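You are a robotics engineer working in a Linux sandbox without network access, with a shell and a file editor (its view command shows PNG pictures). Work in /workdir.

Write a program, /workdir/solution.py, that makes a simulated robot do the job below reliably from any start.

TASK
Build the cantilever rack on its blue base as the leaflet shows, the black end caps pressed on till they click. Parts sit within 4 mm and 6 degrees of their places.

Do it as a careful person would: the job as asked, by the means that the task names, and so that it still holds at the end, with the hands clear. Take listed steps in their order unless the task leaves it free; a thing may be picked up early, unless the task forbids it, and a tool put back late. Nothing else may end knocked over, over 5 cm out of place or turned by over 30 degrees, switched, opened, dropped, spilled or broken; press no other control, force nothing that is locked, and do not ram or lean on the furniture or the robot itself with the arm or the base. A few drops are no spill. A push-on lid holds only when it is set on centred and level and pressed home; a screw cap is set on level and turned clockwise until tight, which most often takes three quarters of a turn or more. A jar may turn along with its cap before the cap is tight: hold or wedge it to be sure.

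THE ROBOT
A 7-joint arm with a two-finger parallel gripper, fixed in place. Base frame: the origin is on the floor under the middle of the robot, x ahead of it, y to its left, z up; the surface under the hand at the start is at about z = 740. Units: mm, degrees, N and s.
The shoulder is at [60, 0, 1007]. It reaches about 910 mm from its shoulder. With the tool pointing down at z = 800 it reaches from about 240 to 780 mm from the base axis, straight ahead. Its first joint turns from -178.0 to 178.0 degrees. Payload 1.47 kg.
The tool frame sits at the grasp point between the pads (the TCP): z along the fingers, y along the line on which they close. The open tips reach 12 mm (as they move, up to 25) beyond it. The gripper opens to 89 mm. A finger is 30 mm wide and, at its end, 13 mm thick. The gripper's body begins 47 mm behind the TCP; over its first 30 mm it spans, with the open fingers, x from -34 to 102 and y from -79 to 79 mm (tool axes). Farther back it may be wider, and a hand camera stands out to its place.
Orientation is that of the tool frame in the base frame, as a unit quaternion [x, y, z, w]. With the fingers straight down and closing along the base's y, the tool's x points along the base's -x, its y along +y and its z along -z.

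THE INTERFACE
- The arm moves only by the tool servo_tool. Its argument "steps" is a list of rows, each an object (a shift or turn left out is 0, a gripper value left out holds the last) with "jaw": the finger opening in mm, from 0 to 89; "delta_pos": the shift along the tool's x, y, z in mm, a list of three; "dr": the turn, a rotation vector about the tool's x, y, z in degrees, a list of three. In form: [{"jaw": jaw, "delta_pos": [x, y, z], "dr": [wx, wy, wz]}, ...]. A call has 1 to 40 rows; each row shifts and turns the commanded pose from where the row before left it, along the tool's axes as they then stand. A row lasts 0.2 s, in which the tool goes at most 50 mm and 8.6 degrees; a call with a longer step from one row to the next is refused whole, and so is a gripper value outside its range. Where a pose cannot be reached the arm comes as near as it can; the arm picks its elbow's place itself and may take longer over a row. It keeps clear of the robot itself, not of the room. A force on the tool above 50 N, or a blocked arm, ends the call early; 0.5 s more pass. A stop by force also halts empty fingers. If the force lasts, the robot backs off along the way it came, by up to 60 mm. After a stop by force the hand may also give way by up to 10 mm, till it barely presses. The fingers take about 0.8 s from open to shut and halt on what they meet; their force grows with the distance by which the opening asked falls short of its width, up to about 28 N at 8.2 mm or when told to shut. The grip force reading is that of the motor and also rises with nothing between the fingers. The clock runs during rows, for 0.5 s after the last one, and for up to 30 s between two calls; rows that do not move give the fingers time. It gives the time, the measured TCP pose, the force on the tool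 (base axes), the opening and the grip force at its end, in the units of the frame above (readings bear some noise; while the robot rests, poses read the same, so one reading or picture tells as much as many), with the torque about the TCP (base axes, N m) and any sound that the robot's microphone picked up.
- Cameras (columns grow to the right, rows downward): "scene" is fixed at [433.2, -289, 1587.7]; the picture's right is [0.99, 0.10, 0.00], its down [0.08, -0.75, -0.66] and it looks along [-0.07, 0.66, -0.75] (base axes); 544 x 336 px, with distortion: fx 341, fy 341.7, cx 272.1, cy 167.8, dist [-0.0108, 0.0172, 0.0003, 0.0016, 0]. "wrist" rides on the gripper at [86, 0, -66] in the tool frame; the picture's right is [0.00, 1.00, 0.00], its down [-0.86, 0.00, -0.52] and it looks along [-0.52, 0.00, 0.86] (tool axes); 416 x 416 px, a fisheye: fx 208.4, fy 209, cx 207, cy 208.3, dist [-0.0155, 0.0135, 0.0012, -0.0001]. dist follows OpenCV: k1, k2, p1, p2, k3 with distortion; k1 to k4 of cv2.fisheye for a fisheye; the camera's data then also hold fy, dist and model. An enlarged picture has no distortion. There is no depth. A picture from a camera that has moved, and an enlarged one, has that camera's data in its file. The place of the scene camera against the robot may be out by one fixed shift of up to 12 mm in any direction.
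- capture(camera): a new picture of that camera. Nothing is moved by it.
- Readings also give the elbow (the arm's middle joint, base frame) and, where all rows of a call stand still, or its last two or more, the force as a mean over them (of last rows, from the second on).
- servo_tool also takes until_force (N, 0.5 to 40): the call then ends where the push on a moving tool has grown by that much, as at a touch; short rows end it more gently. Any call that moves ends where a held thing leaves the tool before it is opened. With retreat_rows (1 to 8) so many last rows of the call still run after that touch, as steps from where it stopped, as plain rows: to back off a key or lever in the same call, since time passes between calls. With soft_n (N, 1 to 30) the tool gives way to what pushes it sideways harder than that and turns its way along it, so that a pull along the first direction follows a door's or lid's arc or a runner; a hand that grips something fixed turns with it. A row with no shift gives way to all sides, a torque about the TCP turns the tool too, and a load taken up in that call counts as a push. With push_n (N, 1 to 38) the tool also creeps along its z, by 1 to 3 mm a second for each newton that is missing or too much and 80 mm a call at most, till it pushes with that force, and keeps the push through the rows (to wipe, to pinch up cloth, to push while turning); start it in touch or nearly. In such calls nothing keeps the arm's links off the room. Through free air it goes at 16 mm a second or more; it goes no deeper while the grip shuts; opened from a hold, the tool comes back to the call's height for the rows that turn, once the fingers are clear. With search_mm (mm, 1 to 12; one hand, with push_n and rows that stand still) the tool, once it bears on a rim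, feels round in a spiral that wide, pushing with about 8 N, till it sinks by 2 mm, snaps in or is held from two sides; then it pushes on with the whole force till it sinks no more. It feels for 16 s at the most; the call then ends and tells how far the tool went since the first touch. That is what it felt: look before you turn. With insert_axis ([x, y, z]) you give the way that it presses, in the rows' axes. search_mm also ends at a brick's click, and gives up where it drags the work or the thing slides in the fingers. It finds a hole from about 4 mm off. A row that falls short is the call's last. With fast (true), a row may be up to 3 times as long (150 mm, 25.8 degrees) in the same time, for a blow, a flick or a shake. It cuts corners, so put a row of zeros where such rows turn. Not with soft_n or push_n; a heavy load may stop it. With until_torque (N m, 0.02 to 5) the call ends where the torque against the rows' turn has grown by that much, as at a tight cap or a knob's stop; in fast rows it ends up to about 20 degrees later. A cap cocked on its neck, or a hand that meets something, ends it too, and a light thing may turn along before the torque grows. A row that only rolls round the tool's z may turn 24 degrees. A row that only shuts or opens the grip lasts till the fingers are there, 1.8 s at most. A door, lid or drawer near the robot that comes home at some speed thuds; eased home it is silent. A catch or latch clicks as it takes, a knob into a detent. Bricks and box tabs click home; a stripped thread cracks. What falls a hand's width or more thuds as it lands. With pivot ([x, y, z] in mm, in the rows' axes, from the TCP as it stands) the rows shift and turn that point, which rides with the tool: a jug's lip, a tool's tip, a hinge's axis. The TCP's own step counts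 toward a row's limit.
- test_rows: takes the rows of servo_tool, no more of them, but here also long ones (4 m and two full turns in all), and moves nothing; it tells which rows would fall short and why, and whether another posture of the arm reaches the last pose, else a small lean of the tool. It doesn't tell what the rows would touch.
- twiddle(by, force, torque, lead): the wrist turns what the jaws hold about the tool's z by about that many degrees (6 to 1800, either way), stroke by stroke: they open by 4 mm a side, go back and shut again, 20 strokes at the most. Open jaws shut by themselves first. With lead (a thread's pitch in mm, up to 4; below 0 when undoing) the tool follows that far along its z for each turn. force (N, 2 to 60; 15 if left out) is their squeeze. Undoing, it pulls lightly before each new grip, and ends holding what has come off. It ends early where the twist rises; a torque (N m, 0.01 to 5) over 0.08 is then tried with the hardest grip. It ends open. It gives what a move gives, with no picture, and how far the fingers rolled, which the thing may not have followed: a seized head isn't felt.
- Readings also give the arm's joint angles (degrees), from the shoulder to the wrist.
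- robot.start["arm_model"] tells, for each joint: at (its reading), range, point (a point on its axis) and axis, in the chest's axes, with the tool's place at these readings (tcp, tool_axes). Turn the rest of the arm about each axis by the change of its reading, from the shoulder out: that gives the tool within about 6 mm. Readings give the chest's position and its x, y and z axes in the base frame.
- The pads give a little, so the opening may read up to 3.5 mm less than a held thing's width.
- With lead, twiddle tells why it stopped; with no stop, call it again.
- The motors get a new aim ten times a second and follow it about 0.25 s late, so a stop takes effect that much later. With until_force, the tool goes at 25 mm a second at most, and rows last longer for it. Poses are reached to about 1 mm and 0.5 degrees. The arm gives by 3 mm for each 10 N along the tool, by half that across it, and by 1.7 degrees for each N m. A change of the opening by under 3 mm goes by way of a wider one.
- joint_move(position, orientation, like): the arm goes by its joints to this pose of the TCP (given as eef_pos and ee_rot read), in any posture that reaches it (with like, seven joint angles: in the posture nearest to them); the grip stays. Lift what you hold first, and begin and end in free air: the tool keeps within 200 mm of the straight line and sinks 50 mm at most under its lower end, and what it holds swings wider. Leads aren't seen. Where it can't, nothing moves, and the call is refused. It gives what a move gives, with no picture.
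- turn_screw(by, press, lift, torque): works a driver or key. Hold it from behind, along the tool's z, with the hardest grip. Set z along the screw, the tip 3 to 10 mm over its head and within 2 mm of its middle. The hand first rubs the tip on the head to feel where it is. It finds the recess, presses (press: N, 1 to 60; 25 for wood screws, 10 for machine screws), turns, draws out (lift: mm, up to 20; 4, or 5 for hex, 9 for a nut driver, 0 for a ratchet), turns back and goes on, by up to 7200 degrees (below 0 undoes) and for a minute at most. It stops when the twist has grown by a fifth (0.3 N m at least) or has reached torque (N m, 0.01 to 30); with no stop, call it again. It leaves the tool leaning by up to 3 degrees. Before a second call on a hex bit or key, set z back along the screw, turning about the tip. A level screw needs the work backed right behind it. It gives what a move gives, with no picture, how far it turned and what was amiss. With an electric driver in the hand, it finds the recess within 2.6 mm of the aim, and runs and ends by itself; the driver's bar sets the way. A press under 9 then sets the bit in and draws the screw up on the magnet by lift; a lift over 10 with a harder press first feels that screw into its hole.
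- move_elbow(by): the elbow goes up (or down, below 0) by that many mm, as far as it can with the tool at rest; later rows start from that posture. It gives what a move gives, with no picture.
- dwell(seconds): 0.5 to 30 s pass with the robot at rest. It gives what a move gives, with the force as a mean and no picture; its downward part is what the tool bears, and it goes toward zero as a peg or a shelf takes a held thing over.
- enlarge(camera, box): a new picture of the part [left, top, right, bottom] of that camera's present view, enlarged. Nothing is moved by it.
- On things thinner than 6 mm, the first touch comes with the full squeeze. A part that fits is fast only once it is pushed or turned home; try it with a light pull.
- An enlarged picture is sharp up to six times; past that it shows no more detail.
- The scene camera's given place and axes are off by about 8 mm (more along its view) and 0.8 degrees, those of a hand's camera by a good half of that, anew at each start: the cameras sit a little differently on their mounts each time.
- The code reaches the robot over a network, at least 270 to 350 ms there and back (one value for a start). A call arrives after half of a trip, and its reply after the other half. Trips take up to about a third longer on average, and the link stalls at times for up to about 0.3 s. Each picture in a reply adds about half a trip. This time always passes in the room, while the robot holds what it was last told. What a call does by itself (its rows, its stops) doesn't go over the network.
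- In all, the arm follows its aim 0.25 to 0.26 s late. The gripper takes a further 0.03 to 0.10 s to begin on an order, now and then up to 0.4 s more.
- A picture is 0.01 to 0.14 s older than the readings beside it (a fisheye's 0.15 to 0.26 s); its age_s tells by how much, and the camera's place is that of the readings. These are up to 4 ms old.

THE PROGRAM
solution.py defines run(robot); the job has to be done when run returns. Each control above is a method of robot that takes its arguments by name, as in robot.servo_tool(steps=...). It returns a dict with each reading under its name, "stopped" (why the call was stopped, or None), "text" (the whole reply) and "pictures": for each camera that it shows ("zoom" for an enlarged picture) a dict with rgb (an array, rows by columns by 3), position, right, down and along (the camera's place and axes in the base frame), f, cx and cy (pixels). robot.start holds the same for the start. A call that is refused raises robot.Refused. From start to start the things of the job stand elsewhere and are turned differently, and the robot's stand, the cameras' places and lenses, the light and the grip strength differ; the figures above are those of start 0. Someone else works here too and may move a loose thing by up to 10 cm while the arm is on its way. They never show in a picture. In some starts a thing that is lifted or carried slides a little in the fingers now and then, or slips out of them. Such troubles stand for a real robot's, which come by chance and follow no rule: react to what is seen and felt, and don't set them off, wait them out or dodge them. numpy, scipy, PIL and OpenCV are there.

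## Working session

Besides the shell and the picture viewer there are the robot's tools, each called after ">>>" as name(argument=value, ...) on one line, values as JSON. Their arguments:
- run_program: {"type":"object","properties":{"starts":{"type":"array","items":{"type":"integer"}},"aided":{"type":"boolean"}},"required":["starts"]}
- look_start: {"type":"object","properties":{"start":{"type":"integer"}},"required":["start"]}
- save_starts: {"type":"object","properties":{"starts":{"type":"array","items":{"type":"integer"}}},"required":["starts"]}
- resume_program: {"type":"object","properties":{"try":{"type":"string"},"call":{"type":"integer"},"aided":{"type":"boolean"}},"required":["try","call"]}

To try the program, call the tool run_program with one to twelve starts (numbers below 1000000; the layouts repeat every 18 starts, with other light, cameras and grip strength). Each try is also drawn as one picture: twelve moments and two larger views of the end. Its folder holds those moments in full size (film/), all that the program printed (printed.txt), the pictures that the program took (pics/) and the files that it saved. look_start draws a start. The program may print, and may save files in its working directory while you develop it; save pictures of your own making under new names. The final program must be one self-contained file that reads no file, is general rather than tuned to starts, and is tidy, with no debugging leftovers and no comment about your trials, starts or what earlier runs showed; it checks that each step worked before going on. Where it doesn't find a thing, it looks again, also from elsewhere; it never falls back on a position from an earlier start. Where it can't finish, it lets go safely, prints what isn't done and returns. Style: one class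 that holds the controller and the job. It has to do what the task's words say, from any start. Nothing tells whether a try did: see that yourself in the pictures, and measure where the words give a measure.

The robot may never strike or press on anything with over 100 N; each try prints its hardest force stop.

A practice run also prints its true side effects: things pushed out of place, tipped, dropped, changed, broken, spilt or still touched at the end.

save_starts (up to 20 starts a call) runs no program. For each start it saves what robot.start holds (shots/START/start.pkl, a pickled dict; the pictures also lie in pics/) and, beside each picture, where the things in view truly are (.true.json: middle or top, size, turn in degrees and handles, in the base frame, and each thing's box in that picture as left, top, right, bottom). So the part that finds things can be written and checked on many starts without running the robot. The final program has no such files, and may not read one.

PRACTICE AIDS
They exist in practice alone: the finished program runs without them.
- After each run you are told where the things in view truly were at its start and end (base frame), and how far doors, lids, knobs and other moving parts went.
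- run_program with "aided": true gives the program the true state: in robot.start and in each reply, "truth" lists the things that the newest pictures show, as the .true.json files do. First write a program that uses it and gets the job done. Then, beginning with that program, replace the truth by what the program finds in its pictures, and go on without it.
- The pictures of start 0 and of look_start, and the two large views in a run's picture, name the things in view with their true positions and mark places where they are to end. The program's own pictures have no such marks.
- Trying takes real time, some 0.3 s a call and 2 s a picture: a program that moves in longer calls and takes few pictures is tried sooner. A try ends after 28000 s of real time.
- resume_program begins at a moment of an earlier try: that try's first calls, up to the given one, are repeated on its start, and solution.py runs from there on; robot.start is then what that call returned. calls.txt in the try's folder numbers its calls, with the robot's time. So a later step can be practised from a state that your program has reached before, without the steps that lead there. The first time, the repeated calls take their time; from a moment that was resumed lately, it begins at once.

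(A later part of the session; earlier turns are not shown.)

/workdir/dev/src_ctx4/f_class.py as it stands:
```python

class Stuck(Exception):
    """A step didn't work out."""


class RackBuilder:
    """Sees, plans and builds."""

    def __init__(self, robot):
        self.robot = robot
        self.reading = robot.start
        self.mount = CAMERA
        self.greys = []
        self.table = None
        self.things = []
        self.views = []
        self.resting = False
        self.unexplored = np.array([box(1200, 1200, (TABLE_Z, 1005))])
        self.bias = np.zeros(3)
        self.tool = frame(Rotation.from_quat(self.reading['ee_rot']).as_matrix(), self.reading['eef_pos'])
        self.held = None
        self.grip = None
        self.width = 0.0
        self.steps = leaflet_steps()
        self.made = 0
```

```bash
cd /workdir/dev; cat src/d_vision.py src/e_grasps.py src/f_class.py
```

```text
# ---------------------------------------------------------------- pictures

def table_colour(rgb, guess, tolerance):
    """The colour of the grey table in this picture: that of the pixels with nearly the tint of the guess."""
    pixels = cv2.blur(rgb, (3, 3))[::3, ::3].reshape(-1, 3)
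    light = pixels / guess
    alike = (np.ptp(light, axis=1) < tolerance * light.mean(1)) & (light.mean(1) > 0.6)
    return np.median(pixels[alike], axis=0) if alike.mean() > 0.06 else guess


def colour_labels(rgb, grey):
    """The colour of each pixel. Hues are taken in linear light, where glare doesn't change them."""
    smooth = cv2.GaussianBlur(rgb.astype(np.float32), (0, 0), 0.6)
    light = smooth / grey.astype(np.float32)
    hue = (cv2.cvtColor(light ** 2.2, cv2.COLOR_RGB2HSV)[..., 0] + 20) % 360 - 20
    value, chroma = light.max(2), np.ptp(light, axis=2)
    pure = chroma / (value + 1e-6)
    bluish = cv2.GaussianBlur(light[..., 2] - light[..., 1], (0, 0), 1.2) > 0.025 * value + 0.003
    label = np.full(hue.shape, OTHER, np.uint8)
    label[pure < 0.16] = GREY
    dark = ((value < 0.45) & (chroma < 0.07)) | ((value < 0.85) & (pure < 0.16) & bluish)
    label[dark | ((cv2.morphologyEx(np.uint8(dark), cv2.MORPH_CLOSE, np.ones((3, 3))) > 0) & (value < 0.7))] = BLACK
    label[(hue > 222) & (hue < 250) & (pure > 0.24) & (chroma > 0.055)] = BLUE
    label[(hue > 90) & (hue < 150) & (pure > 0.22) & (chroma > 0.04)] = GREEN
    warm = (hue < 68) & (pure > 0.16) & (chroma > 0.1)
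    label[warm] = WOOD
    label[warm & (hue > 45 - 18 * pure) & ((pure > 0.36) | (hue > 56)) & (value > 0.4)] = YELLOW
    label[warm & (pure > 0.3) & (hue < np.where(smooth[..., 0] > 247, 26, 4.5 + 12.5 * value))] = ORANGE
    return label


def project(view, eye, points):
    """The pixels at which a camera with the pose eye shows these points, and their depths."""
    local = (points - eye[:3, 3]) @ eye[:3, :3]
    depth = np.maximum(local[..., 2], 1.0)
    return local[..., :2] / depth[..., None] * view.f + view.centre, depth


def labels_at(label, pixels):
    index = np.rint(pixels).astype(int)
    x, y = index[..., 0], index[..., 1]
    inside = (x >= 0) & (y >= 0) & (x < label.shape[1]) & (y < label.shape[0])
    return np.where(inside, label.ravel()[np.where(inside, y * label.shape[1] + x, 0)], HIDDEN)


def spread_over(view, eye, image, corner, pitch, size):
    """What a picture shows at each point of a grid (x, y, z); zero where the point is out of sight."""
    lens = np.array([[view.f, 0, view.centre[0]], [0, view.f, view.centre[1]], [0, 0, 1]])
    grid = lens @ (inverse(eye) @ frame(np.diag(pitch), corner))[:3]
    flat = grid[2, 0] * np.arange(size[0])[:, None] + grid[2, 1] * np.arange(size[1])
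    layers = np.zeros((size[2], size[0], size[1], *image.shape[2:]), np.float32)
    for k, layer in enumerate(layers):
        plane = np.c_[grid[:, 1], grid[:, 0], grid[:, 3] + k * grid[:, 2]]
        cv2.warpPerspective(image, plane, (size[1], size[0]), layer, cv2.INTER_LINEAR | cv2.WARP_INVERSE_MAP)
        if flat.min() + plane[2, 2] < 20:
            layer[flat + plane[2, 2] < 20] = 0
    return np.moveaxis(layers, 0, 2)


def outline_mask(view, eye, boxes, grow):
    """The pixels that these boxes cover when they are grown by so many mm."""
    mask = np.zeros(view.label.shape, np.uint8)
    pixels, depth = project(view, eye, moved(boxes, CORNERS * (1 + grow / halves(boxes))[:, None]))
    for corners in pixels[depth.min(1) > 5]:
        cv2.fillConvexPoly(mask, cv2.convexHull(np.rint(corners).astype(np.int32)), 1)
    return mask > 0


def votes_for(colour):
    """How strongly a pixel with each label speaks for or against a thing of this colour."""
    votes = np.full(CLAIMED + 1, -0.15)
    votes[[GREY, OTHER, PRINT, WOOD, BLACK, HIDDEN, CLAIMED]] = -1, -0.7, -1, -0.5, -0.4, 0, 0
    votes[colour] = 0.3 if colour == GREY else 1
    if colour == GREY:
        votes[[BLUE, BLACK, OTHER, WOOD]] = -1, 0, 0, -0.2
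    return votes


VOTES = np.array([votes_for(colour) for colour in range(PRINT + 1)])
TABLE_VOTES = np.array([1, 0.5, 1, 1, 0, -1, 0, -1.5, 0, 0, 0])
TAPS = np.arange(-10, 11)
LAGS = TAPS[:, None] - TAPS[4:-4]
SLOPE = (LAGS * np.exp(-LAGS ** 2 / 4.5) / 4.3).astype(np.float32)
STEP = (-np.sign(LAGS) * (np.abs(LAGS) <= 4) / 4).astype(np.float32)


def find_edges(view, pixels, pace, colour, sense):
    """Search across edges, six paces either way, for where a colour ends (sense 1), begins (-1) or is shaded (0).

    Gives how many paces off each edge lies, whether there is one, and whether another part covers the spot.
    """
    grid = (pixels[:, None] + pace[:, None] * TAPS[:, None]).astype(np.float32)
    tone = np.swapaxes(cv2.remap(view.tone, grid, None, cv2.INTER_LINEAR), 1, 2)
    slope = tone @ SLOPE
    slope = np.linalg.norm(slope - 0.6 * slope.mean(1, keepdims=True), axis=1)
    labels = cv2.remap(view.label, grid, None, cv2.INTER_NEAREST)
    within = labels == colour[:, None]
    covered = ((labels >= BLUE) & (labels <= YELLOW) & ~within)[:, 5:11].mean(1) > 0.6
    change = np.where(sense[:, None] == 0, 1, np.clip(within @ STEP * sense[:, None], 0, 1))
    rows = np.arange(len(pixels))
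    best = (slope * (0.05 + change) * np.exp(-(TAPS[4:-4] / 9) ** 2)).argmax(1).clip(1, 11)
    for _ in range(2):
        best = (best + slope[rows[:, None], best[:, None] + (-1, 0, 1)].argmax(1) - 1).clip(1, 11)
    a, b, c = (slope[rows, best + k] for k in (-1, 0, 1))
    found = (b >= np.maximum(a, c)) & (change[rows, best] > 0.2) & ((sense != 0) | (b > 0.025 * tone.mean((1, 2))))
    return best - 6 + np.clip((a - c) / np.minimum(2 * (a - 2 * b + c), -1e-9), -1, 1), found, covered


def match_edges(form, eye, view, reach, others):
    """Look for the outline of a shape within reach of where it should be.

    The camera's pose eye and the other things (boxes, colours) are given in the shape's frame. For each
    visible point of the outline this gives its place, its outward direction, how far out the picture shows
    it, whether it does, the size of a pixel there, and a weight that is lower where no colour changes.
    """
    origin = eye[:3, 3]
    facing = np.einsum('nkj,nj->nk', form.sides, origin - form.edge)
    on = np.flatnonzero(facing[:, 0] * facing[:, 1] < 0)
    out = unit(np.cross(form.tangent[on], form.edge[on] - origin))
    out *= np.sign(np.einsum('nj,nkj->n', out, form.sides[on]))[:, None]
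    owner = form.edge_piece[on]
    points = form.edge[on] + out * form.rounding[owner, None]
    pixels, depth = project(view, eye, points)
    keep = (depth > 20) & (pixels > 6).all(1) & (pixels < np.array(view.label.shape[::-1]) - 7).all(1)
    points, out, owner, pixels = points[keep], out[keep], owner[keep], pixels[keep]
    if len(points) == 0:
        return points, out, np.zeros(0), np.zeros(0, bool), np.zeros(0), np.zeros(0)
    across = project(view, eye, points + out)[0] - pixels
    grain = 1 / np.linalg.norm(across, axis=1)
    boxes, colours = np.concatenate([form.boxes, others[0]]), np.concatenate([form.colours, others[1]])
    aside = out * np.maximum(0.8, 1.3 * grain)[:, None]
    hits = ray_hits(origin, np.vstack([points - aside, points + aside]), boxes).reshape(2, len(points), -1)
    hits[:, np.arange(len(points)), owner] = np.inf
    nearest = hits.min(2) - np.linalg.norm(points - origin, axis=1)
    own, beyond = colours[owner], np.where(np.isfinite(nearest[1]), colours[hits[1].argmin(1)], GREY)
    sense = np.where(own == GREY, -1 * (beyond == BLUE), beyond != own)
    keep = (nearest[0] > -2.5) & (nearest[1] > np.where(sense == 0, 4, -6)) & ((sense != 0) | (reach <= 4))
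    if not keep.any():
        return points[keep], out[keep], np.zeros(0), np.zeros(0, bool), np.zeros(0), np.zeros(0)
    pace = np.maximum(reach / 6, grain[keep] / 2)
    offset, found, covered = find_edges(view, pixels[keep], across[keep] * pace[:, None],
                                        np.where(own == GREY, beyond, own)[keep], sense[keep])
    weight = np.where(sense[keep] == 0, 0.4, 1) * np.where(covered, 0.1, 1)
    return points[keep], out[keep], offset * pace, found, grain[keep], weight


def match_faces(form, eye, view, label, others):
    """The visible area of a shape, the part of it that has the right colour, and the sum of its votes."""
    origin = eye[:3, 3]
    area = form.area * np.einsum('nj,nj->n', form.normal, unit(origin - form.face))
    seen = labels_at(label, project(view, eye, form.face)[0])
    on = np.flatnonzero((area > 0) & (seen != HIDDEN))
    if len(on) == 0:
        return np.zeros(3)
    hits = ray_hits(origin, form.face[on], np.concatenate([form.boxes, others[0]]))
    hits[np.arange(len(on)), form.face_piece[on]] = np.inf
    on = on[hits.min(1) > np.linalg.norm(form.face[on] - origin, axis=1) - 1.5]
    colour = form.colours[form.face_piece[on]]
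    painted = colour != GREY
    return np.array([painted, painted & (seen[on] == colour), VOTES[colour, seen[on]]]) @ area[on]


def edge_maps(view):
    """How clearly a picture shows a level edge at each pixel, and how clearly an upright one."""
    light, maps = np.log(view.tone + 0.02), []
    for axis, way in enumerate((1, -1)):
        smooth = cv2.GaussianBlur(light, (0, 0), **dict(zip(('sigmaX', 'sigmaY'), (2.5, 0.8)[::way])))
        slope = np.linalg.norm(np.gradient(smooth, axis=axis), axis=2)
        ridge = np.maximum(slope - cv2.blur(slope, (1, 11)[::way]), 0)
        maps.append(ridge / (cv2.dilate(ridge, np.ones((11, 1)[::way], np.uint8)) + 0.02))
    return maps


def unhidden(form, origins, points):
    """Whether each of these points of a shape can be seen from each origin (origins by points)."""
    pace, free = 1 / (np.float32(origins[:, None] - points) + 1e-6), True
    for bounds in form.boxes:
        middle, half = np.float32(bounds[:3, 3] - points) * pace, np.float32(halves(bounds) - 1.6) * np.abs(pace)
        enter = np.maximum.reduce(np.moveaxis(middle - half, 2, 0).copy())
        leave = np.minimum.reduce(np.moveaxis(middle + half, 2, 0).copy())
        free = free & ((enter > leave) | (enter < 0))
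    return free


def grip_merits(form, view, poses, maps, tolerance):
    """How well a picture bears out each of many poses of a held part in the camera's frame.

    The maps tell of level and upright edges, of the part's colour, and of what the hand leaves in sight.
    Creases count as well as the outline, and level edges count double, since they show how the part has slid.
    """
    origins = inverse(poses)[:, :3, 3]

    def pixels(points):
        return np.float32(project(view, np.eye(4), moved(poses, points))[0])

    def sample(image, where):
        return cv2.remap(image, where, None, cv2.INTER_LINEAR)

    def mean(weights, values):
        return (weights * values).sum(1) / (weights.sum(1) + weights[0].sum() + 20) * 2

    level = np.abs(form.tangent @ poses[0, 0, :3]) > 0.7
    on = np.flatnonzero(level | (np.arange(len(level)) % 3 == 0))
    sides, points = form.sides[on], form.edge[on] - form.blunt * form.sides[on].sum(1)
    facing = np.einsum('mkj,nj->knm', sides, origins) > np.einsum('mkj,mj->km', sides, points)[:, None]
    shown = (facing[0] ^ facing[1]) | (facing[0] & ((sides[:, 0] * sides[:, 1]).sum(1) < 0.5))
    where = pixels(points)
    length = np.minimum(np.linalg.norm(pixels(points + form.tangent[on]) - where, axis=2) * 100 / view.f, 1.5)
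    window = np.ones((2 * int(tolerance * view.f / 100) + 1,) * 2, np.uint8)
    found = np.where(level[on], *(sample(cv2.dilate(image, window), where) for image in maps[:2]))
    merit = mean(shown * unhidden(form, origins, points) * sample(maps[3], where) * length * (3 + 3 * level[on]),
                 found - 0.25)
    on = np.flatnonzero(form.colours[form.face_piece] != GREY)[::len(form.face) // 300 + 1]
    rays, where = origins[:, None] - form.face[on], pixels(form.face[on])
    square = np.maximum(np.einsum('mj,nmj->nm', form.normal[on], unit(rays)), 0)
    area = square * form.area[on] * unhidden(form, origins, form.face[on]) * 1e4 / (rays ** 2).sum(2)
    votes = sample(maps[2], where)
    return merit + 0.4 * mean(area * sample(maps[3], where), votes * np.where(votes < 0, np.minimum(2.5 * square, 1), 1))


def edge_rows(points, out):
    """How far each outline point moves outward for a step (shift, rotation vector) of its frame."""
    return np.c_[out, np.radians(np.cross(points, out))]


def firmness(spreads, about=np.eye(4)):
    """Rows that hold a pose to where it is, within these spreads of shift and turn in the frame about."""
    axes = about[:3, :3].T
    rows = np.r_[edge_rows(np.tile(about[:3, 3], (3, 1)), axes), np.c_[np.zeros((3, 3)), axes]]
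    return rows / np.array(spreads, float)[:, None]


def robust_step(rows, offsets, weights, scales, holds, drift):
    """The step that best explains the offsets, paying little heed to those far beyond their scales.

    Outlines may show a little too wide or too narrow all round, so that is solved for as well.
    """
    rows, holds, drift = np.c_[rows, np.ones(len(rows))], block_diag(holds, 1 / 0.3), np.r_[drift, 0]
    step = np.zeros(rows.shape[1])
    for widen in (2.0, 1.4, 1.0, 1.0):
        trust = weights / (1 + ((offsets - rows @ step) / (widen * scales)) ** 2)
        step = np.linalg.solve(rows.T @ (rows * trust[:, None]) + holds.T @ holds,
                               rows.T @ (offsets * trust) - holds.T @ holds @ drift)
    LASTD[0] = step[-1]
    return step[:-1]


# The frame of each part's main piece with z along its axis, the leans of that axis that are searched, and
# the turns that leave the main piece in the same space.
ROLLS = [turn(x=flip) @ turn(z=roll) for flip in (0, 180) for roll in (0, 90, 180, 270)]
SPINES = {'upright': (np.eye(4), (0, 80, 85, 90), ROLLS),
          'tie': (shift(z=13) @ turn(y=90), (0, 70, 78, 84, 90), ROLLS),
          'arm': (shift(z=13) @ turn(x=90), (0, 45, 60, 74, 82, 90), ROLLS),
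          'pin': (shift(z=8), (0, 90), ROLLS[::4]),
          'cap': (shift(z=1), (0,), ROLLS[::4] + [roll @ turn(x=90) for roll in ROLLS[:4]])}
CELL = 6.0
DEBUG = lambda *a: None
LOG = print
TRUTH = SHOW = lambda *a: ""
LASTD = [0]
FLAT = firmness((30, 30, 0.3, 0.1, 0.1, 15))


def leeway(kind, pose):
    """How firmly a first guess at a pose is held. A cap's outline tells too little of how it leans."""
    if kind not in PARTS:
        return FLAT
    lean = {'cap': 0.2, 'pin': 4}.get(kind, 15)
    return firmness((10, 10, 10, lean, lean, 15), frame(pose[:3, :3].T))



# ---------------------------------------------------------------- grasps, resting poses and places

PAD = np.array([(x, 0, z) for x in np.arange(-14, 15, 2.0) for z in np.arange(-12, 25, 2.0)])
PLAY = 9.0
DROP = 8.0
PINCH = shift(z=12)

# The least share of a part's outline that fits a picture, where the part is held and where it sits in the rack.
SHOWN = {'upright': 0.25, 'tie': 0.3, 'arm': 0.5, 'pin': 0, 'cap': 0}
SEATED = {'upright': 0.45, 'tie': 0.55, 'arm': 0.65, 'pin': 0.4, 'cap': 0.4}


def grasp_table(kind, weight, *ways):
    """Grasps of a part: the tool's pose in the part's frame, the width, the middle of the touch, and a cost.

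    Each way gives the box that is gripped, a frame in it with the fingers closing along y, the stops along z
    at which the pads may end, and an extra cost. Across, the pads end at the box's middle, at its far side
    or past it.
    """
    form, rows = SHAPES[kind], []
    for piece, spine, stops, extra in ways:
        half, thick, _ = np.abs((inverse(spine) @ piece)[:3, :3]).sum(1)
        tip, poses = fingertip(2 * thick), []
        for angle, stop, side in product(range(0, 360, 15), stops, (0, 180)):
            aside, along = np.round([np.sin(np.radians(angle)), np.cos(np.radians(angle))], 6)
            ends = np.array([0.5, half - 3]) - tip * abs(aside) - 16 * abs(along)
            z = stop - np.sign(along) * (tip * abs(along) + 16 * abs(aside))
            poses += [spine @ shift(x, 0, z) @ turn(y=angle) @ turn(z=side)
                      for x in np.unique(np.r_[np.sign(aside) * ends, -8 * aside])]
        poses = np.array(poses)
        pads = moved(poses, PAD)
        touch = (np.abs(moved(inverse(piece), pads)) < 1).all(2)
        area = 4 * touch.sum(1) + 1e-6
        middle = 4 * np.einsum('np,npj->nj', touch, pads) / area[:, None]
        spread = 4 * (np.linalg.norm(pads - middle[:, None], axis=2) * touch).sum(1) / area + 1e-6
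        cost = extra + 250 / area + 0.1 * weight * np.linalg.norm(middle - form.centre, axis=1) / spread
        free = clearance(poses[:, None] @ fingers(2 * thick + 2), form.boxes, 1) > 0.5
        free &= (clearance(poses[:, None] @ HAND, form.boxes, 6) > 5) & (area > 110)
        rows.append((poses[free], np.full(free.sum(), 2 * thick), middle[free], cost[free]))
    return [np.concatenate(column) for column in zip(*rows)]


def across(kind, stops, rolls=(0, 90)):
    return [(SHAPES[kind].boxes[0], SPINES[kind][0] @ turn(z=roll), stops, 0) for roll in rolls]


def over_pocket(top, side):
    return box(12, sorted((-12.5 * side, 23 * side)), (top - 26, top)), shift(0, 5.25 * side, top - 13), (-13, 13), 2


GRASPS = {'upright': grasp_table('upright', 4.3, *across('upright', (-95, -35, -10, 15, 35, 62, 82, 100)),
                                 over_pocket(FRONT_POCKETS[1], -1), over_pocket(BACK_POCKETS[1], 1)),
          'tie': grasp_table('tie', 1.4, *across('tie', 17.9 * np.arange(-4, 5))),
          'arm': grasp_table('arm', 1.2, *across('arm', range(-36, 37, 12)),
                             (SHAPES['arm'].boxes[1], shift(0, 46, -10), (-12, -6, 4, 10), 3),
                             (box(10, (39, 49), 23), shift(y=44) @ turn(x=90), (-12, -8, 0), 5)),
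          'pin': grasp_table('pin', 0.3, *across('pin', (-16, -9, -4, 0, 9), (0,))),
          'cap': grasp_table('cap', 0.3, *across('cap', (-7.5, -1.7, 2.5, 6.7), (0,)))}
SYMMETRIES = {'pin': [turn(z=angle) for angle in range(0, 180, 15)], 'cap': [turn(), turn(z=90)]}

# The ways in which each part can be set down, with a cost for those in which it stands less safely.
RESTS = {'upright': ((turn(), 0), (turn(y=90), 0), (turn(y=-90), 0), (turn(x=90), 1), (turn(x=-90), 1)),
         'tie': ((turn(x=90), 0), (turn(x=-90), 0), (turn(y=90), 2), (turn(y=-90), 2)),
         'arm': ((turn(x=15.6), 0), (turn(x=-90), 0), (turn(y=90), 0), (turn(y=-90), 0)),
         'pin': ((turn(), 1), (turn(y=90), 1)),
         'cap': ((turn(), 0), (turn(y=90), 1))}

# How deep each part goes into its place, and from where it comes to the mouth of that place.
DEPTHS = {'upright': 40, 'tie': 26, 'arm': 26, 'pin': 16, 'cap': 7}
TIPS = {'upright': (0, 0, -120), 'tie': (0, -4.5, -20.5), 'arm': (0, 46, -23), 'pin': (0, 0, -19), 'cap': (0, 0, -9.5)}
LEADS = {'upright': (0, 0, 30), 'tie': (0, 45, 15), 'arm': (0, -40, 0), 'pin': (0, 0, 25), 'cap': (0, 0, 25)}


class Record(SimpleNamespace):
    """Named values that are equal only to themselves."""
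    __eq__, __ne__, __hash__ = object.__eq__, object.__ne__, object.__hash__


def Slot(kind, *seats):
    return Record(kind=kind, seats=seats, part=None, misses=0)


def leaflet_steps():
    """The places in the rack, step by step. Each is given by its poses in the frames of what bears it."""
    base = Slot('base')
    posts = [Slot('upright', (base, shift(x, 50, 142))) for x in SPIGOTS]
    steps = [[base], posts]
    steps += [[Slot('tie', *[(post, shift(-x, 20.5, z - 5.5)) for post, x in zip(posts, SPIGOTS)])] for z in BACK_POCKETS]
    for z in FRONT_POCKETS:
        arms = [Slot('arm', (post, shift(0, -62, z - 3))) for post in posts]
        steps += [arms, [Slot('pin', (arm, shift(0, -39, 26))) for arm in arms]]
    return steps + [[Slot('cap', (post, shift(z=122.5))) for post in posts]]


def seat_of(slot):
    """The pose that a part has in this place."""
    poses = [(bearer.part.pose if bearer.part else seat_of(bearer)) @ seat for bearer, seat in slot.seats]
    if len(poses) == 1:
        return poses[0]
    mouths = [moved(pose, np.array([[x, -4.5, 0]]))[0] for pose, x in zip(poses, SPIGOTS)]
    along = unit(mouths[1] - mouths[0])
    back = unit(np.cross(poses[0][:3, 2] + poses[1][:3, 2], along))
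    return frame(np.array([along, back, np.cross(along, back)]).T, np.mean(mouths, axis=0)) @ shift(y=4.5)


def misfit(slot, pose):
    """How far a part at this pose is off its seat at the most, however it is turned where that makes no difference."""
    points = SHAPES[slot.kind].corners * ((0, 0, 1) if slot.kind in SYMMETRIES else 1)
    return np.linalg.norm(moved(pose - seat_of(slot), points), axis=1).max()


def rack_play(kind):
    """How firmly a part of the rack is held to its known pose: it can rock a little about its foot."""
    if kind == 'base':
        return firmness((2, 2, 0.2, 0.05, 0.05, 1))
    return firmness((0.4, 0.4, 0.4, 0.4, 0.4, 0.4), shift(*TIPS[kind]))


def way_in(kind, seat):
    """The shifts from its seat by which a part stands in the free air, at the mouth of its place, and home."""
    mouth = np.array([0, 0, DEPTHS[kind] + 3.0])
    return np.array([mouth + LEADS[kind], mouth, 0 * mouth]) @ seat[:3, :3].T


def displaced(poses, shifts):
    """Each pose shifted by each of its shifts (poses by shifts)."""
    result = np.repeat(poses[:, None], shifts.shape[1], axis=1)
    result[..., :3, 3] += shifts
    return result


WAY_DOWN = np.array([60 * UP, 30 * UP, 0 * UP])


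def slid(grip, slides):
    """The grips that come of these slides between the pads (x, y, z and a turn about y)."""
    steps = np.tile(np.eye(4), (len(slides), 1, 1))
    steps[:, :3, :3] = Rotation.from_rotvec(slides[:, 3:] * (0, 1, 0), degrees=True).as_matrix()
    steps[:, :3, 3] = slides[:, :3]
    return PINCH @ steps @ inverse(PINCH) @ grip


def standoff(tools):
    """Where the open hand stands before it goes in to a grasp, and after it has let go."""
    return shift(z=15) @ tools @ shift(z=-60)


class Stuck(Exception):
    """A move didn't work out; the job goes on from what is known then."""


class RackBuilder:
    """Sees, plans and builds."""

    def __init__(self, robot):
        self.robot = robot
        self.reading = robot.start
        self.tool = frame(Rotation.from_quat(self.reading['ee_rot']).as_matrix(), self.reading['eef_pos'])
        self.bias = np.zeros(3)     # of the tool's readings against those of its camera
        self.resting = False
        self.heard = ''
        self.mount = CAMERA
        self.greys = []
        self.table = None
        self.things = []
        self.doubts = []            # spots at which things may not be as they are known
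        self.reserved = np.array([box(1200, 1200, (TABLE_Z, 1005))])
        self.held = None
        self.grip = None            # the held part's pose in the tool's frame
        self.firm_grip = None       # that pose as it was when the part was taken or last slid
        self.width = 0.0
        self.errands = []           # parts to be set aside
        self.rejected = []          # spots at which a close look didn't bear out a part
        self.surveys = self.pushes = 0
        self.unfound = 0            # how many parts the last look over the whole table left missing
        self.failed = {kind: [] for kind in PARTS}      # the grasps tried since a part of that kind last went home
        self.steps = leaflet_steps()
        self.random = np.random.default_rng(0)
```

```bash
cd /workdir/dev; cat src/g_see.py
```

```text
    # ------------------------------------------------------------ seeing

    def add(self, kind, pose):
        self.things.append(Record(kind=kind, pose=pose, slot=None, tries=0, judged=False, stays=False, unsure=False))
        return self.things[-1]

    def all_of(self, kind):
        return [thing for thing in self.things if thing.kind == kind]

    def scenery(self, *without):
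        """The boxes of all known things but these, and their colours."""
        things = [thing for thing in self.things if thing not in without]
        return (np.concatenate([np.zeros((0, 4, 4))] + [t.pose @ SHAPES[t.kind].boxes for t in things]),
                np.concatenate([np.zeros(0, int)] + [SHAPES[t.kind].colours for t in things]))

    def make_view(self, picture, gap):
        axes = np.array([picture['right'], picture['down'], picture['along']]).T
        tool = frame(Rotation.from_matrix(axes).as_matrix(), picture['position']) @ inverse(CAMERA)
        rgb = picture['rgb']
        if not self.greys:
            self.greys.append(table_colour(rgb[:len(rgb) * 3 // 5], np.array([150, 147, 137]), 0.2))
        grey = table_colour(rgb, np.median(self.greys, axis=0), 0.07) if picture['f'] > 130 else self.greys[0]
        self.greys.append(grey)
        return Record(
            tool=tool, f=picture['f'], centre=np.array([picture['cx'], picture['cy']]),
            tone=((rgb / grey) ** 1.6).astype(np.float32), label=colour_labels(rgb, grey),
            hand=tool @ np.concatenate([fingers(gap), HAND[[0, 2]]]))

    def best_views(self, views, points, count):
        """The views that show the most of these points, and the most sharply."""
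        merits = []
        for view in views:
            eye = view.tool @ self.mount
            pixels, depth = project(view, eye, points)
            shown = (labels_at(view.label, pixels) != HIDDEN) & np.isinf(ray_hits(eye[:3, 3], points, view.hand)).all(1)
            merits.append(shown.mean() * np.sqrt(view.f / depth.mean()))
        return [views[k] for k in np.argsort(merits)[::-1][:count] if merits[k] > 0]

    def sights(self, views, kind, pose, *without, count=6):
        """The best views of a thing, each with its camera's pose and the other boxes that lie in line with it."""
        boxes, colours = self.scenery(*without)
        result = []
        for view in self.best_views(views, moved(pose, SHAPES[kind].inside[:12]), count):
            eye = view.tool @ self.mount
            every = np.concatenate([boxes, view.hand])
            line = eye[:3, 3] + np.linspace(0.1, 1.2, 12)[:, None] * (pose[:3, 3] - eye[:3, 3])
            near = box_distance(line, every).min(0) < SHAPES[kind].reach + 45
            result.append((view, eye, every[near], np.r_[colours, [BLACK] * len(view.hand)][near]))
        return result

    @staticmethod
    def edge_evidence(kind, pose, sights, reach):
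        """Rows for the thing's pose and the camera's mount, offsets, weights, scales, and the share that fits."""
        local = inverse(pose)
        table, fitting, total = [np.zeros((0, 15))], 0, 0
        for view, eye, boxes, colours in sights:
            eye = local @ eye
            points, out, offset, found, grain, clear = match_edges(SHAPES[kind], eye, view, reach, (local @ boxes, colours))
            fitting += clear @ (found & (np.abs(offset) < 0.5 + 0.7 * grain))
            total += clear.sum()
            points, out, offset, grain, clear = (array[found] for array in (points, out, offset, grain, clear))
            seen = (points - eye[:3, 3]) @ eye[:3, :3]
            weight = clear ** 2 * min(1, 25 / max(len(points), 1)) / ((0.4 * grain) ** 2 + (0.001 * seen[:, 2]) ** 2 + 0.02)
            table.append(np.c_[edge_rows(points, out), -edge_rows(seen, out @ eye[:3, :3]), offset, weight,
                               np.maximum(reach / 5, 0.15 + 0.4 * grain)])
        return np.vstack(table), fitting / (total + 5)

    def fit(self, kind, pose, sights, reaches, holds):
        """The pose nearby at which the thing's outline meets the edges in the pictures, and how well it does."""
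        start, share = pose, 0
        for reach in reaches:
            table, share = self.edge_evidence(kind, pose, sights, reach)
            pose = stepped(pose, robust_step(table[:, :6], *table[:, 12:].T, holds, difference(start, pose)))
        return pose, share

    @staticmethod
    def coverage(kind, pose, sights, labels=None):
        """For each view: the thing's visible area, the part with its colour, and the sum of its votes."""
        local = inverse(pose)
        return np.array([match_faces(SHAPES[kind], local @ eye, view, labels[view] if labels else view.label,
                                     (local @ boxes, colours))
                         for view, eye, boxes, colours in sights]).reshape(-1, 3)

    def calibrate(self, pose, views, reaches):
        """Fit the camera's place on the hand together with the base's pose, and give that pose."""
        holds = block_diag(FLAT, firmness((5, 5, 9, 0.5, 0.5, 0.5)))
        for reach in reaches:
            sights = self.sights(views, 'base', pose, *self.all_of('base'), count=12)
            table = self.edge_evidence('base', pose, sights, reach)[0]
            drift = np.r_[difference(levelled(pose), pose), difference(CAMERA, self.mount)]
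            step = robust_step(table[:, :12], *table[:, 12:].T, holds, drift)
            self.mount, pose = stepped(self.mount, step[6:]), stepped(pose, step[:6])
        return pose

    def unclaimed(self, views, colour, *without):
        """Each view's labels without the hand and the leaflet, and without what known things of this colour explain."""
        boxes, colours = self.scenery(*without)
        labels = {}
        for view in views:
            eye = view.tool @ self.mount
            label = labels[view] = view.label.copy()
            known = boxes if colour == BLACK else boxes[colours == colour]
            label[(label == colour) & outline_mask(view, eye, known, 2.5)] = CLAIMED
            label[outline_mask(view, eye, boxes[colours == PRINT], 2.5)] = CLAIMED
            label[outline_mask(view, eye, view.hand, 2)] = HIDDEN
        return labels

    def likelihood(self, views, labels, votes, corner, pitch, size):
        """The mean vote of the views at each point of a grid."""
        table = np.float32(np.c_[votes, np.arange(CLAIMED + 1) != HIDDEN])
        total = np.zeros((*size, 2), np.float32)
        for view in views:
            total += spread_over(view, view.tool @ self.mount, table[labels[view]], corner, pitch, size)
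        return total[..., 0] / np.maximum(total[..., 1], 2)

    def over_table(self, heights):
        """The corner, pitch and size of the grid that lies at these evenly spaced heights over the table's cells."""
        return (self.table.cells[0, 0] + heights[0] * UP, (CELL, CELL, heights[-1] - heights[len(heights) - 2]),
                (*self.table.within.shape, len(heights)))

    def sweep(self, volume, samples, weights, headings):
        """The few poses flat on the table at which weighted samples meet the most in a volume over its cells."""
        padded = np.pad(np.moveaxis(volume, 2, 0), ((0, 0), (60, 60), (60, 60))).astype(np.float32)
        rows, columns = self.table.within.shape
        scores = np.zeros((len(headings), rows, columns), np.float32)
        for score, heading in zip(scores, headings):
            for (i, j, k), weight in zip(np.rint(moved(turn(z=heading), samples) / CELL).astype(int), weights):
                score += np.float32(weight) * padded[k, 60 + i:60 + i + rows, 60 + j:60 + j + columns]
        scores *= self.table.within
        poses = []
        while len(poses) < 3 and scores.max() > 0:
            k, i, j = np.unravel_index(scores.argmax(), scores.shape)
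            poses.append(shift(*self.table.cells[i, j]) @ turn(z=headings[k]))
            scores[np.abs(headings - headings[k]) < 20, max(i - 3, 0):i + 4, max(j - 3, 0):j + 4] = 0
        return poses

    def find_leaflet(self, views):
        """The leaflet stands where all views agree on its print."""
        total = squares = count = 0
        for view in views:
            light = np.log(view.tone.mean(2) + 0.05)
            ink = cv2.GaussianBlur(light, (0, 0), view.f / 130) - cv2.GaussianBlur(light, (0, 0), view.f / 40)
            ink = np.tanh(12 * ink) * (cv2.blur(np.float32(view.label == GREY), (9, 9)) > 0.3)
            ink[outline_mask(view, view.tool @ self.mount, view.hand, 6)] = 0
            seen = spread_over(view, view.tool @ self.mount, ink, *self.over_table(CELL * np.arange(46)))
            total, squares, count = total + seen, squares + seen ** 2, count + (seen != 0)
        face = SHAPES['leaflet'].face[SHAPES['leaflet'].normal[:, 2] > 0.5]
        face = moved(LEAFLET_LEAN, face[face[:, 1] > 25])
        headings = np.arange(-60, 60, 1.5) + azimuth(self.table.top[:3, 3]) - 90
        poses = self.sweep((total ** 2 - squares) / np.maximum(count, 3), face, np.ones(len(face)), headings)
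        self.things = [thing for thing in self.things if thing.kind != 'leaflet']
        if poses:
            self.add('leaflet', poses[0] @ inverse(LEAFLET_PRINT) @ LEAFLET_LEAN)

    def flat_poses(self, views, labels, kind):
        """The likeliest poses of the base or of a holder."""
        form = SHAPES[kind]
        spread = np.arange(-160, 161, 9.0)
        samples = np.array(list(product(spread, spread, [form.boxes[0, 2, 3]])))
        outside = box_distance(samples, form.boxes).min(1)
        inner, ring = outside < 0, (outside > 4) & (outside < 14)
        volume = self.likelihood(views, labels, VOTES[form.colours[0]], *self.over_table([1.7 * samples[0, 2]]))
        weights = inner / inner.sum() - 0.6 * ring / ring.sum()
        poses = self.sweep(volume, samples[inner | ring] * (1, 1, 0), weights[inner | ring], np.arange(0, 180, 5))
        return [pose @ turn(z=half) for pose in poses for half in (0, 180)]

    def find_holders(self, views):
        """Find the wooden holders that aren't known yet, the clearest first, since they look much alike."""
        while True:
            labels = self.unclaimed(views, WOOD)
            fits = [(self.appraise(kind, pose, self.sights(views, kind, pose), labels, (10, 10, 5, 3, 2)), kind)
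                    for kind in HOLDERS if not self.all_of(kind) for pose in self.flat_poses(views, labels, kind)]
            fits = [(fit.score * fit.share, fit.pose, kind) for fit, kind in fits if fit.sound]
            if not fits:
                return
            _, pose, kind = max(fits, key=lambda fit: fit[0])
            self.add(kind, pose)

    def place_base(self, views):
        """Find the base, and by it the camera's true place on the hand."""
        labels = self.unclaimed(views, BLUE)
        trials = []
        for pose in self.flat_poses(views, labels, 'base')[:2]:
            self.mount = CAMERA
            pose = self.calibrate(pose, views, (16, 12, 8, 5, 3))
            trials.append((self.appraise('base', pose, self.sights(views, 'base', pose), labels, (2,)), self.mount))
        best, self.mount = max(trials, key=lambda trial: trial[0].score, default=(None, CAMERA))
        return best and best.sound and self.add('base', best.pose)

    def plausibility(self, kind, pose, *without):
        """Less for a part that is sunk into other things, and less if they don't bear it up."""
        if kind not in PARTS:
            return 1.0
        form = SHAPES[kind]
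        solid = np.concatenate([self.scenery(*without)[0], GROUND[None]])
        solid = solid[box_distance(pose[None, :3, 3], solid)[0] < form.reach + 5]
        if len(solid) == 0:
            return 0.5
        points = moved(pose, np.vstack([form.edge, form.face]))
        distance = box_distance(points, solid).min(1)
        touching = (points[distance < 3.5] - moved(pose, form.centre[None]))[:, :2].astype(np.float32)
        borne = len(touching) > 2 and cv2.pointPolygonTest(cv2.convexHull(touching), (0.0, 0.0), True) > -3
        return 0.95 ** max(-distance.min() - 2, 0) * (1 if borne else 0.75)

    def appraise(self, kind, pose, sights, labels, reaches, *without):
        """Fit the thing from this pose on, and tell how well the views bear it out."""
        form = SHAPES[kind]
        pose, share = self.fit(kind, pose, sights, reaches, leeway(kind, pose))
        area, right, gain = self.coverage(kind, pose, sights, labels).T
        showing = ((right > 0.4 * area) & (right > 0.03 * form.area.sum())).sum()
        score = gain.sum() * (0.1 + share) * self.plausibility(kind, pose, *without)
        if kind == 'cap' and pose[2, 2] < 0.9:
            score *= 0.7
        sound = share > 0.35 and showing >= 2 and gain.sum() > 0.3 * area.sum()
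        sound &= moved(pose, form.vertices)[:, 2].min() > TABLE_Z - 6
        DEBUG(kind, pose[:3, 3], pose[2, :3], round(share, 2), showing, round(gain.sum() / (area.sum() + 1), 2), self.plausibility(kind, pose, *without), int(score))
        return SimpleNamespace(pose=pose, share=share, score=score, sound=sound)

    def best_variant(self, kind, pose, sights, labels, *without):
        """The best fit among the poses in which the part's main piece fills the same space."""
        spine, _, variants = SPINES[kind]
        poses = [pose @ spine @ variant @ inverse(spine) for variant in variants]
        if kind == 'cap' or (kind == 'upright' and abs(pose[2, 2]) > 0.98):
            poses = [self.lowered(kind, pose, *without) for pose in poses]
        odds = [self.plausibility(kind, pose, *without) for pose in poses]
        fits = [self.appraise(kind, pose, sights, labels, (4, 3, 2), *without)
                for pose, chance in zip(poses, odds) if chance > 0.5 * max(odds)]
        return max(fits, key=lambda fit: fit.score)

    def lowered(self, kind, pose, *without):
        """The pose moved up or down till the thing rests on the table or on a holder."""
        boxes, colours = self.scenery(*without)
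        rises = TABLE_Z - moved(pose, SHAPES[kind].vertices)[:, 2].min() + np.arange(0, 40, 2.0)
        poses = np.array([shift(z=rise) @ pose for rise in rises])
        return poses[(clearance(poses[:, None] @ SHAPES[kind].boxes, boxes[colours == WOOD], 0) > -1.5).argmax()]

    def rough_poses(self, kind, seed, views, labels):
        """A few poses near the seed in which the part lies within what all views show of its colour."""
        form = SHAPES[kind]
        pitch = np.clip(form.reach / 20, 2.5, 6)
        spine, leans, _ = SPINES[kind]
        room = form.reach + 10
        low = np.r_[seed[:2] - 2 * room, max(TABLE_Z - 1.5 * pitch, seed[2] - 2 * form.reach - 10)]
        size = np.ceil(np.array([4 * room, 4 * room, 2 * form.reach + 50]) / pitch).astype(int) + 3
        volume = self.likelihood(views, labels, VOTES[form.colours[0]], low, (pitch,) * 3, size)
        volume[:, :, [0, 1, -1]] = -1
        inside = moved(inverse(spine) @ form.boxes[0], np.random.default_rng(0).uniform(-0.9, 0.9, (60, 3)))
        turns = [turn(z=yaw) @ turn(y=lean) for lean in leans
                 for yaw in np.arange(0, 360 if 0 < lean < 90 else 180, np.clip(500 / form.reach, 5, 20))
                 if lean or yaw < 1]
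        anchors = np.argwhere(volume > 0.35)
        anchors = anchors[np.linalg.norm(low[:2] + pitch * anchors[:, :2] - seed[:2], axis=1) < room]
        if len(anchors) == 0:
            return []
        anchors = anchors[::len(anchors) // 2000 + 1]
        padded = np.pad(volume, ((0, 0), (0, 0), (30, 30)), constant_values=-1).copy()
        strides = np.array(padded.strides) // padded.itemsize
        cells = np.rint(moved(np.array(turns), inside) / pitch).astype(int) @ strides
        scores = np.array([padded.take(((anchors + (0, 0, 30)) @ strides)[:, None] + row).mean(1) for row in cells])
        poses = []
        axes = np.array(turns)[:, :3, 2]
        while len(poses) < 4 and scores.max() > 0.15:
            k, a = np.unravel_index(scores.argmax(), scores.shape)
            poses.append(shift(*low + pitch * anchors[a]) @ turns[k])
            alike = np.abs(axes @ axes[k]) > np.cos(2 * pitch / form.reach + 0.05)
            scores[np.ix_(alike, np.linalg.norm(anchors - anchors[a], axis=1) < 3.5)] = 0
        return [pose @ turn(x=flip) @ turn(z=roll) @ inverse(spine) for pose in poses for flip in (0, 180)
                for roll in {'pin': [0], 'cap': range(0, 90, 15)}.get(kind, range(0, 360, 30))]

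    def recognise(self, kind, seed, views, labels):
        """Try to account for what is seen at the seed as a part of this kind."""
        form, (spine, _, variants) = SHAPES[kind], SPINES[kind]
        near = self.best_views(views, seed + min(form.reach / 2, 20) * CORNERS, 6)
        poses = self.rough_poses(kind, seed, near, labels)
        if not poses:
            return False
        first = np.clip(form.reach / 6, 4, 10)
        sights = self.sights(views, kind, poses[0])
        for slide in (True, False):
            gains = [self.coverage(kind, pose, sights[:4], labels)[:, 2].sum() for pose in poses]
            fits = [self.appraise(kind, poses[k], sights, labels, (first, first, first / 2, 3))
                    for k in np.argsort(gains)[::-1][:5 if slide else 3]]
            best = max(fits, key=lambda fit: fit.score)
            if not slide or form.reach < 100:
                break
            poses = [best.pose @ spine @ shift(z=z) @ variant @ inverse(spine)
                     for z in range(-72, 73, 8) for variant in variants]
        if best.share > 0.2:
            best = self.best_variant(kind, best.pose, self.sights(views, kind, best.pose), labels)
        return best.sound and self.add(kind, best.pose)

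    def find(self, views, kind, heights):
        """Look at these heights for the parts of this kind that aren't known yet; gives the spots that stay unclear."""
        form = SHAPES[kind]
        spot = np.sort(halves(form.boxes[0]))[1]
        points = self.table.cells[:, :, None] + UP * heights[:, None]
        untried = (self.table.inset > (5 if kind == 'cap' else -20)) & (radius(self.table.cells) < 900)
        unclear, odds = [], None
        for place in self.rejected:
            if sum(np.linalg.norm(other - place) < 10 for other in self.rejected) > 1:
                untried &= np.linalg.norm(self.table.cells[..., :2] - place[:2], axis=2) > 25
        while len(unclear) < 5 and len(self.all_of(kind)) < form.count:
            if odds is None:
                labels = self.unclaimed(views, form.colours[0])
                odds = self.likelihood(views, labels, VOTES[form.colours[0]], *self.over_table(heights))
                odds = np.maximum(odds, 0)
                odds = cv2.GaussianBlur(odds, (0, 0), spot / 10) - 1.5 * cv2.GaussianBlur(odds, (0, 0), 6)
            best = np.unravel_index((odds * untried[..., None]).argmax(), odds.shape)
            if odds[best] < 0.1 or not untried[best[:2]]:
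                break
            if self.recognise(kind, points[best], views, labels):
                odds = None
            else:
                untried &= np.linalg.norm(points[:, :, 0, :2] - points[best][:2], axis=2) > 2 * spot + 10
                unclear.append(points[best])
        return unclear

    def map_table(self, views):
        """Find the grey work table among its neighbours, as a grid of cells that are on it."""
        steps = np.arange(-1320, 1321, CELL)
        cells = np.stack(np.meshgrid(steps + SHOULDER[0], steps, [TABLE_Z], indexing='ij'), -1)[:, :, 0]
        votes = self.likelihood(views, self.unclaimed(views, GREY), TABLE_VOTES, cells[0, 0], (CELL,) * 3,
                                (*cells.shape[:2], 1))[..., 0]
        middle = (len(steps) // 2,) * 2
        trials = []
        for heading in np.arange(0, 360, 1.5):
            turned = cv2.warpAffine(votes, cv2.getRotationMatrix2D(middle, -heading, 1), votes.shape)
            score = cv2.blur(turned, tuple(np.int32(2 * halves(TABLE)[1::-1] / CELL).tolist()))
            near = (np.abs(steps[:, None]) < 500) & (steps > 400) & (steps < 900)
            i, j = np.unravel_index(np.where(near, score, -1).argmax(), score.shape)
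            trials.append((score[i, j], heading, steps[i], steps[j]))
        _, heading, x, y = max(trials)
        top = shift(SHOULDER[0]) @ turn(z=heading) @ shift(x, y) @ TABLE
        inset = -box_distance(cells.reshape(-1, 3), top[None]).reshape(votes.shape)
        j, i, columns, rows = cv2.boundingRect(np.uint8(inset > -20))
        crop = np.s_[i:i + rows, j:j + columns]
        self.table = SimpleNamespace(cells=cells[crop], inset=inset[crop], within=inset[crop] > -20, top=top)
```

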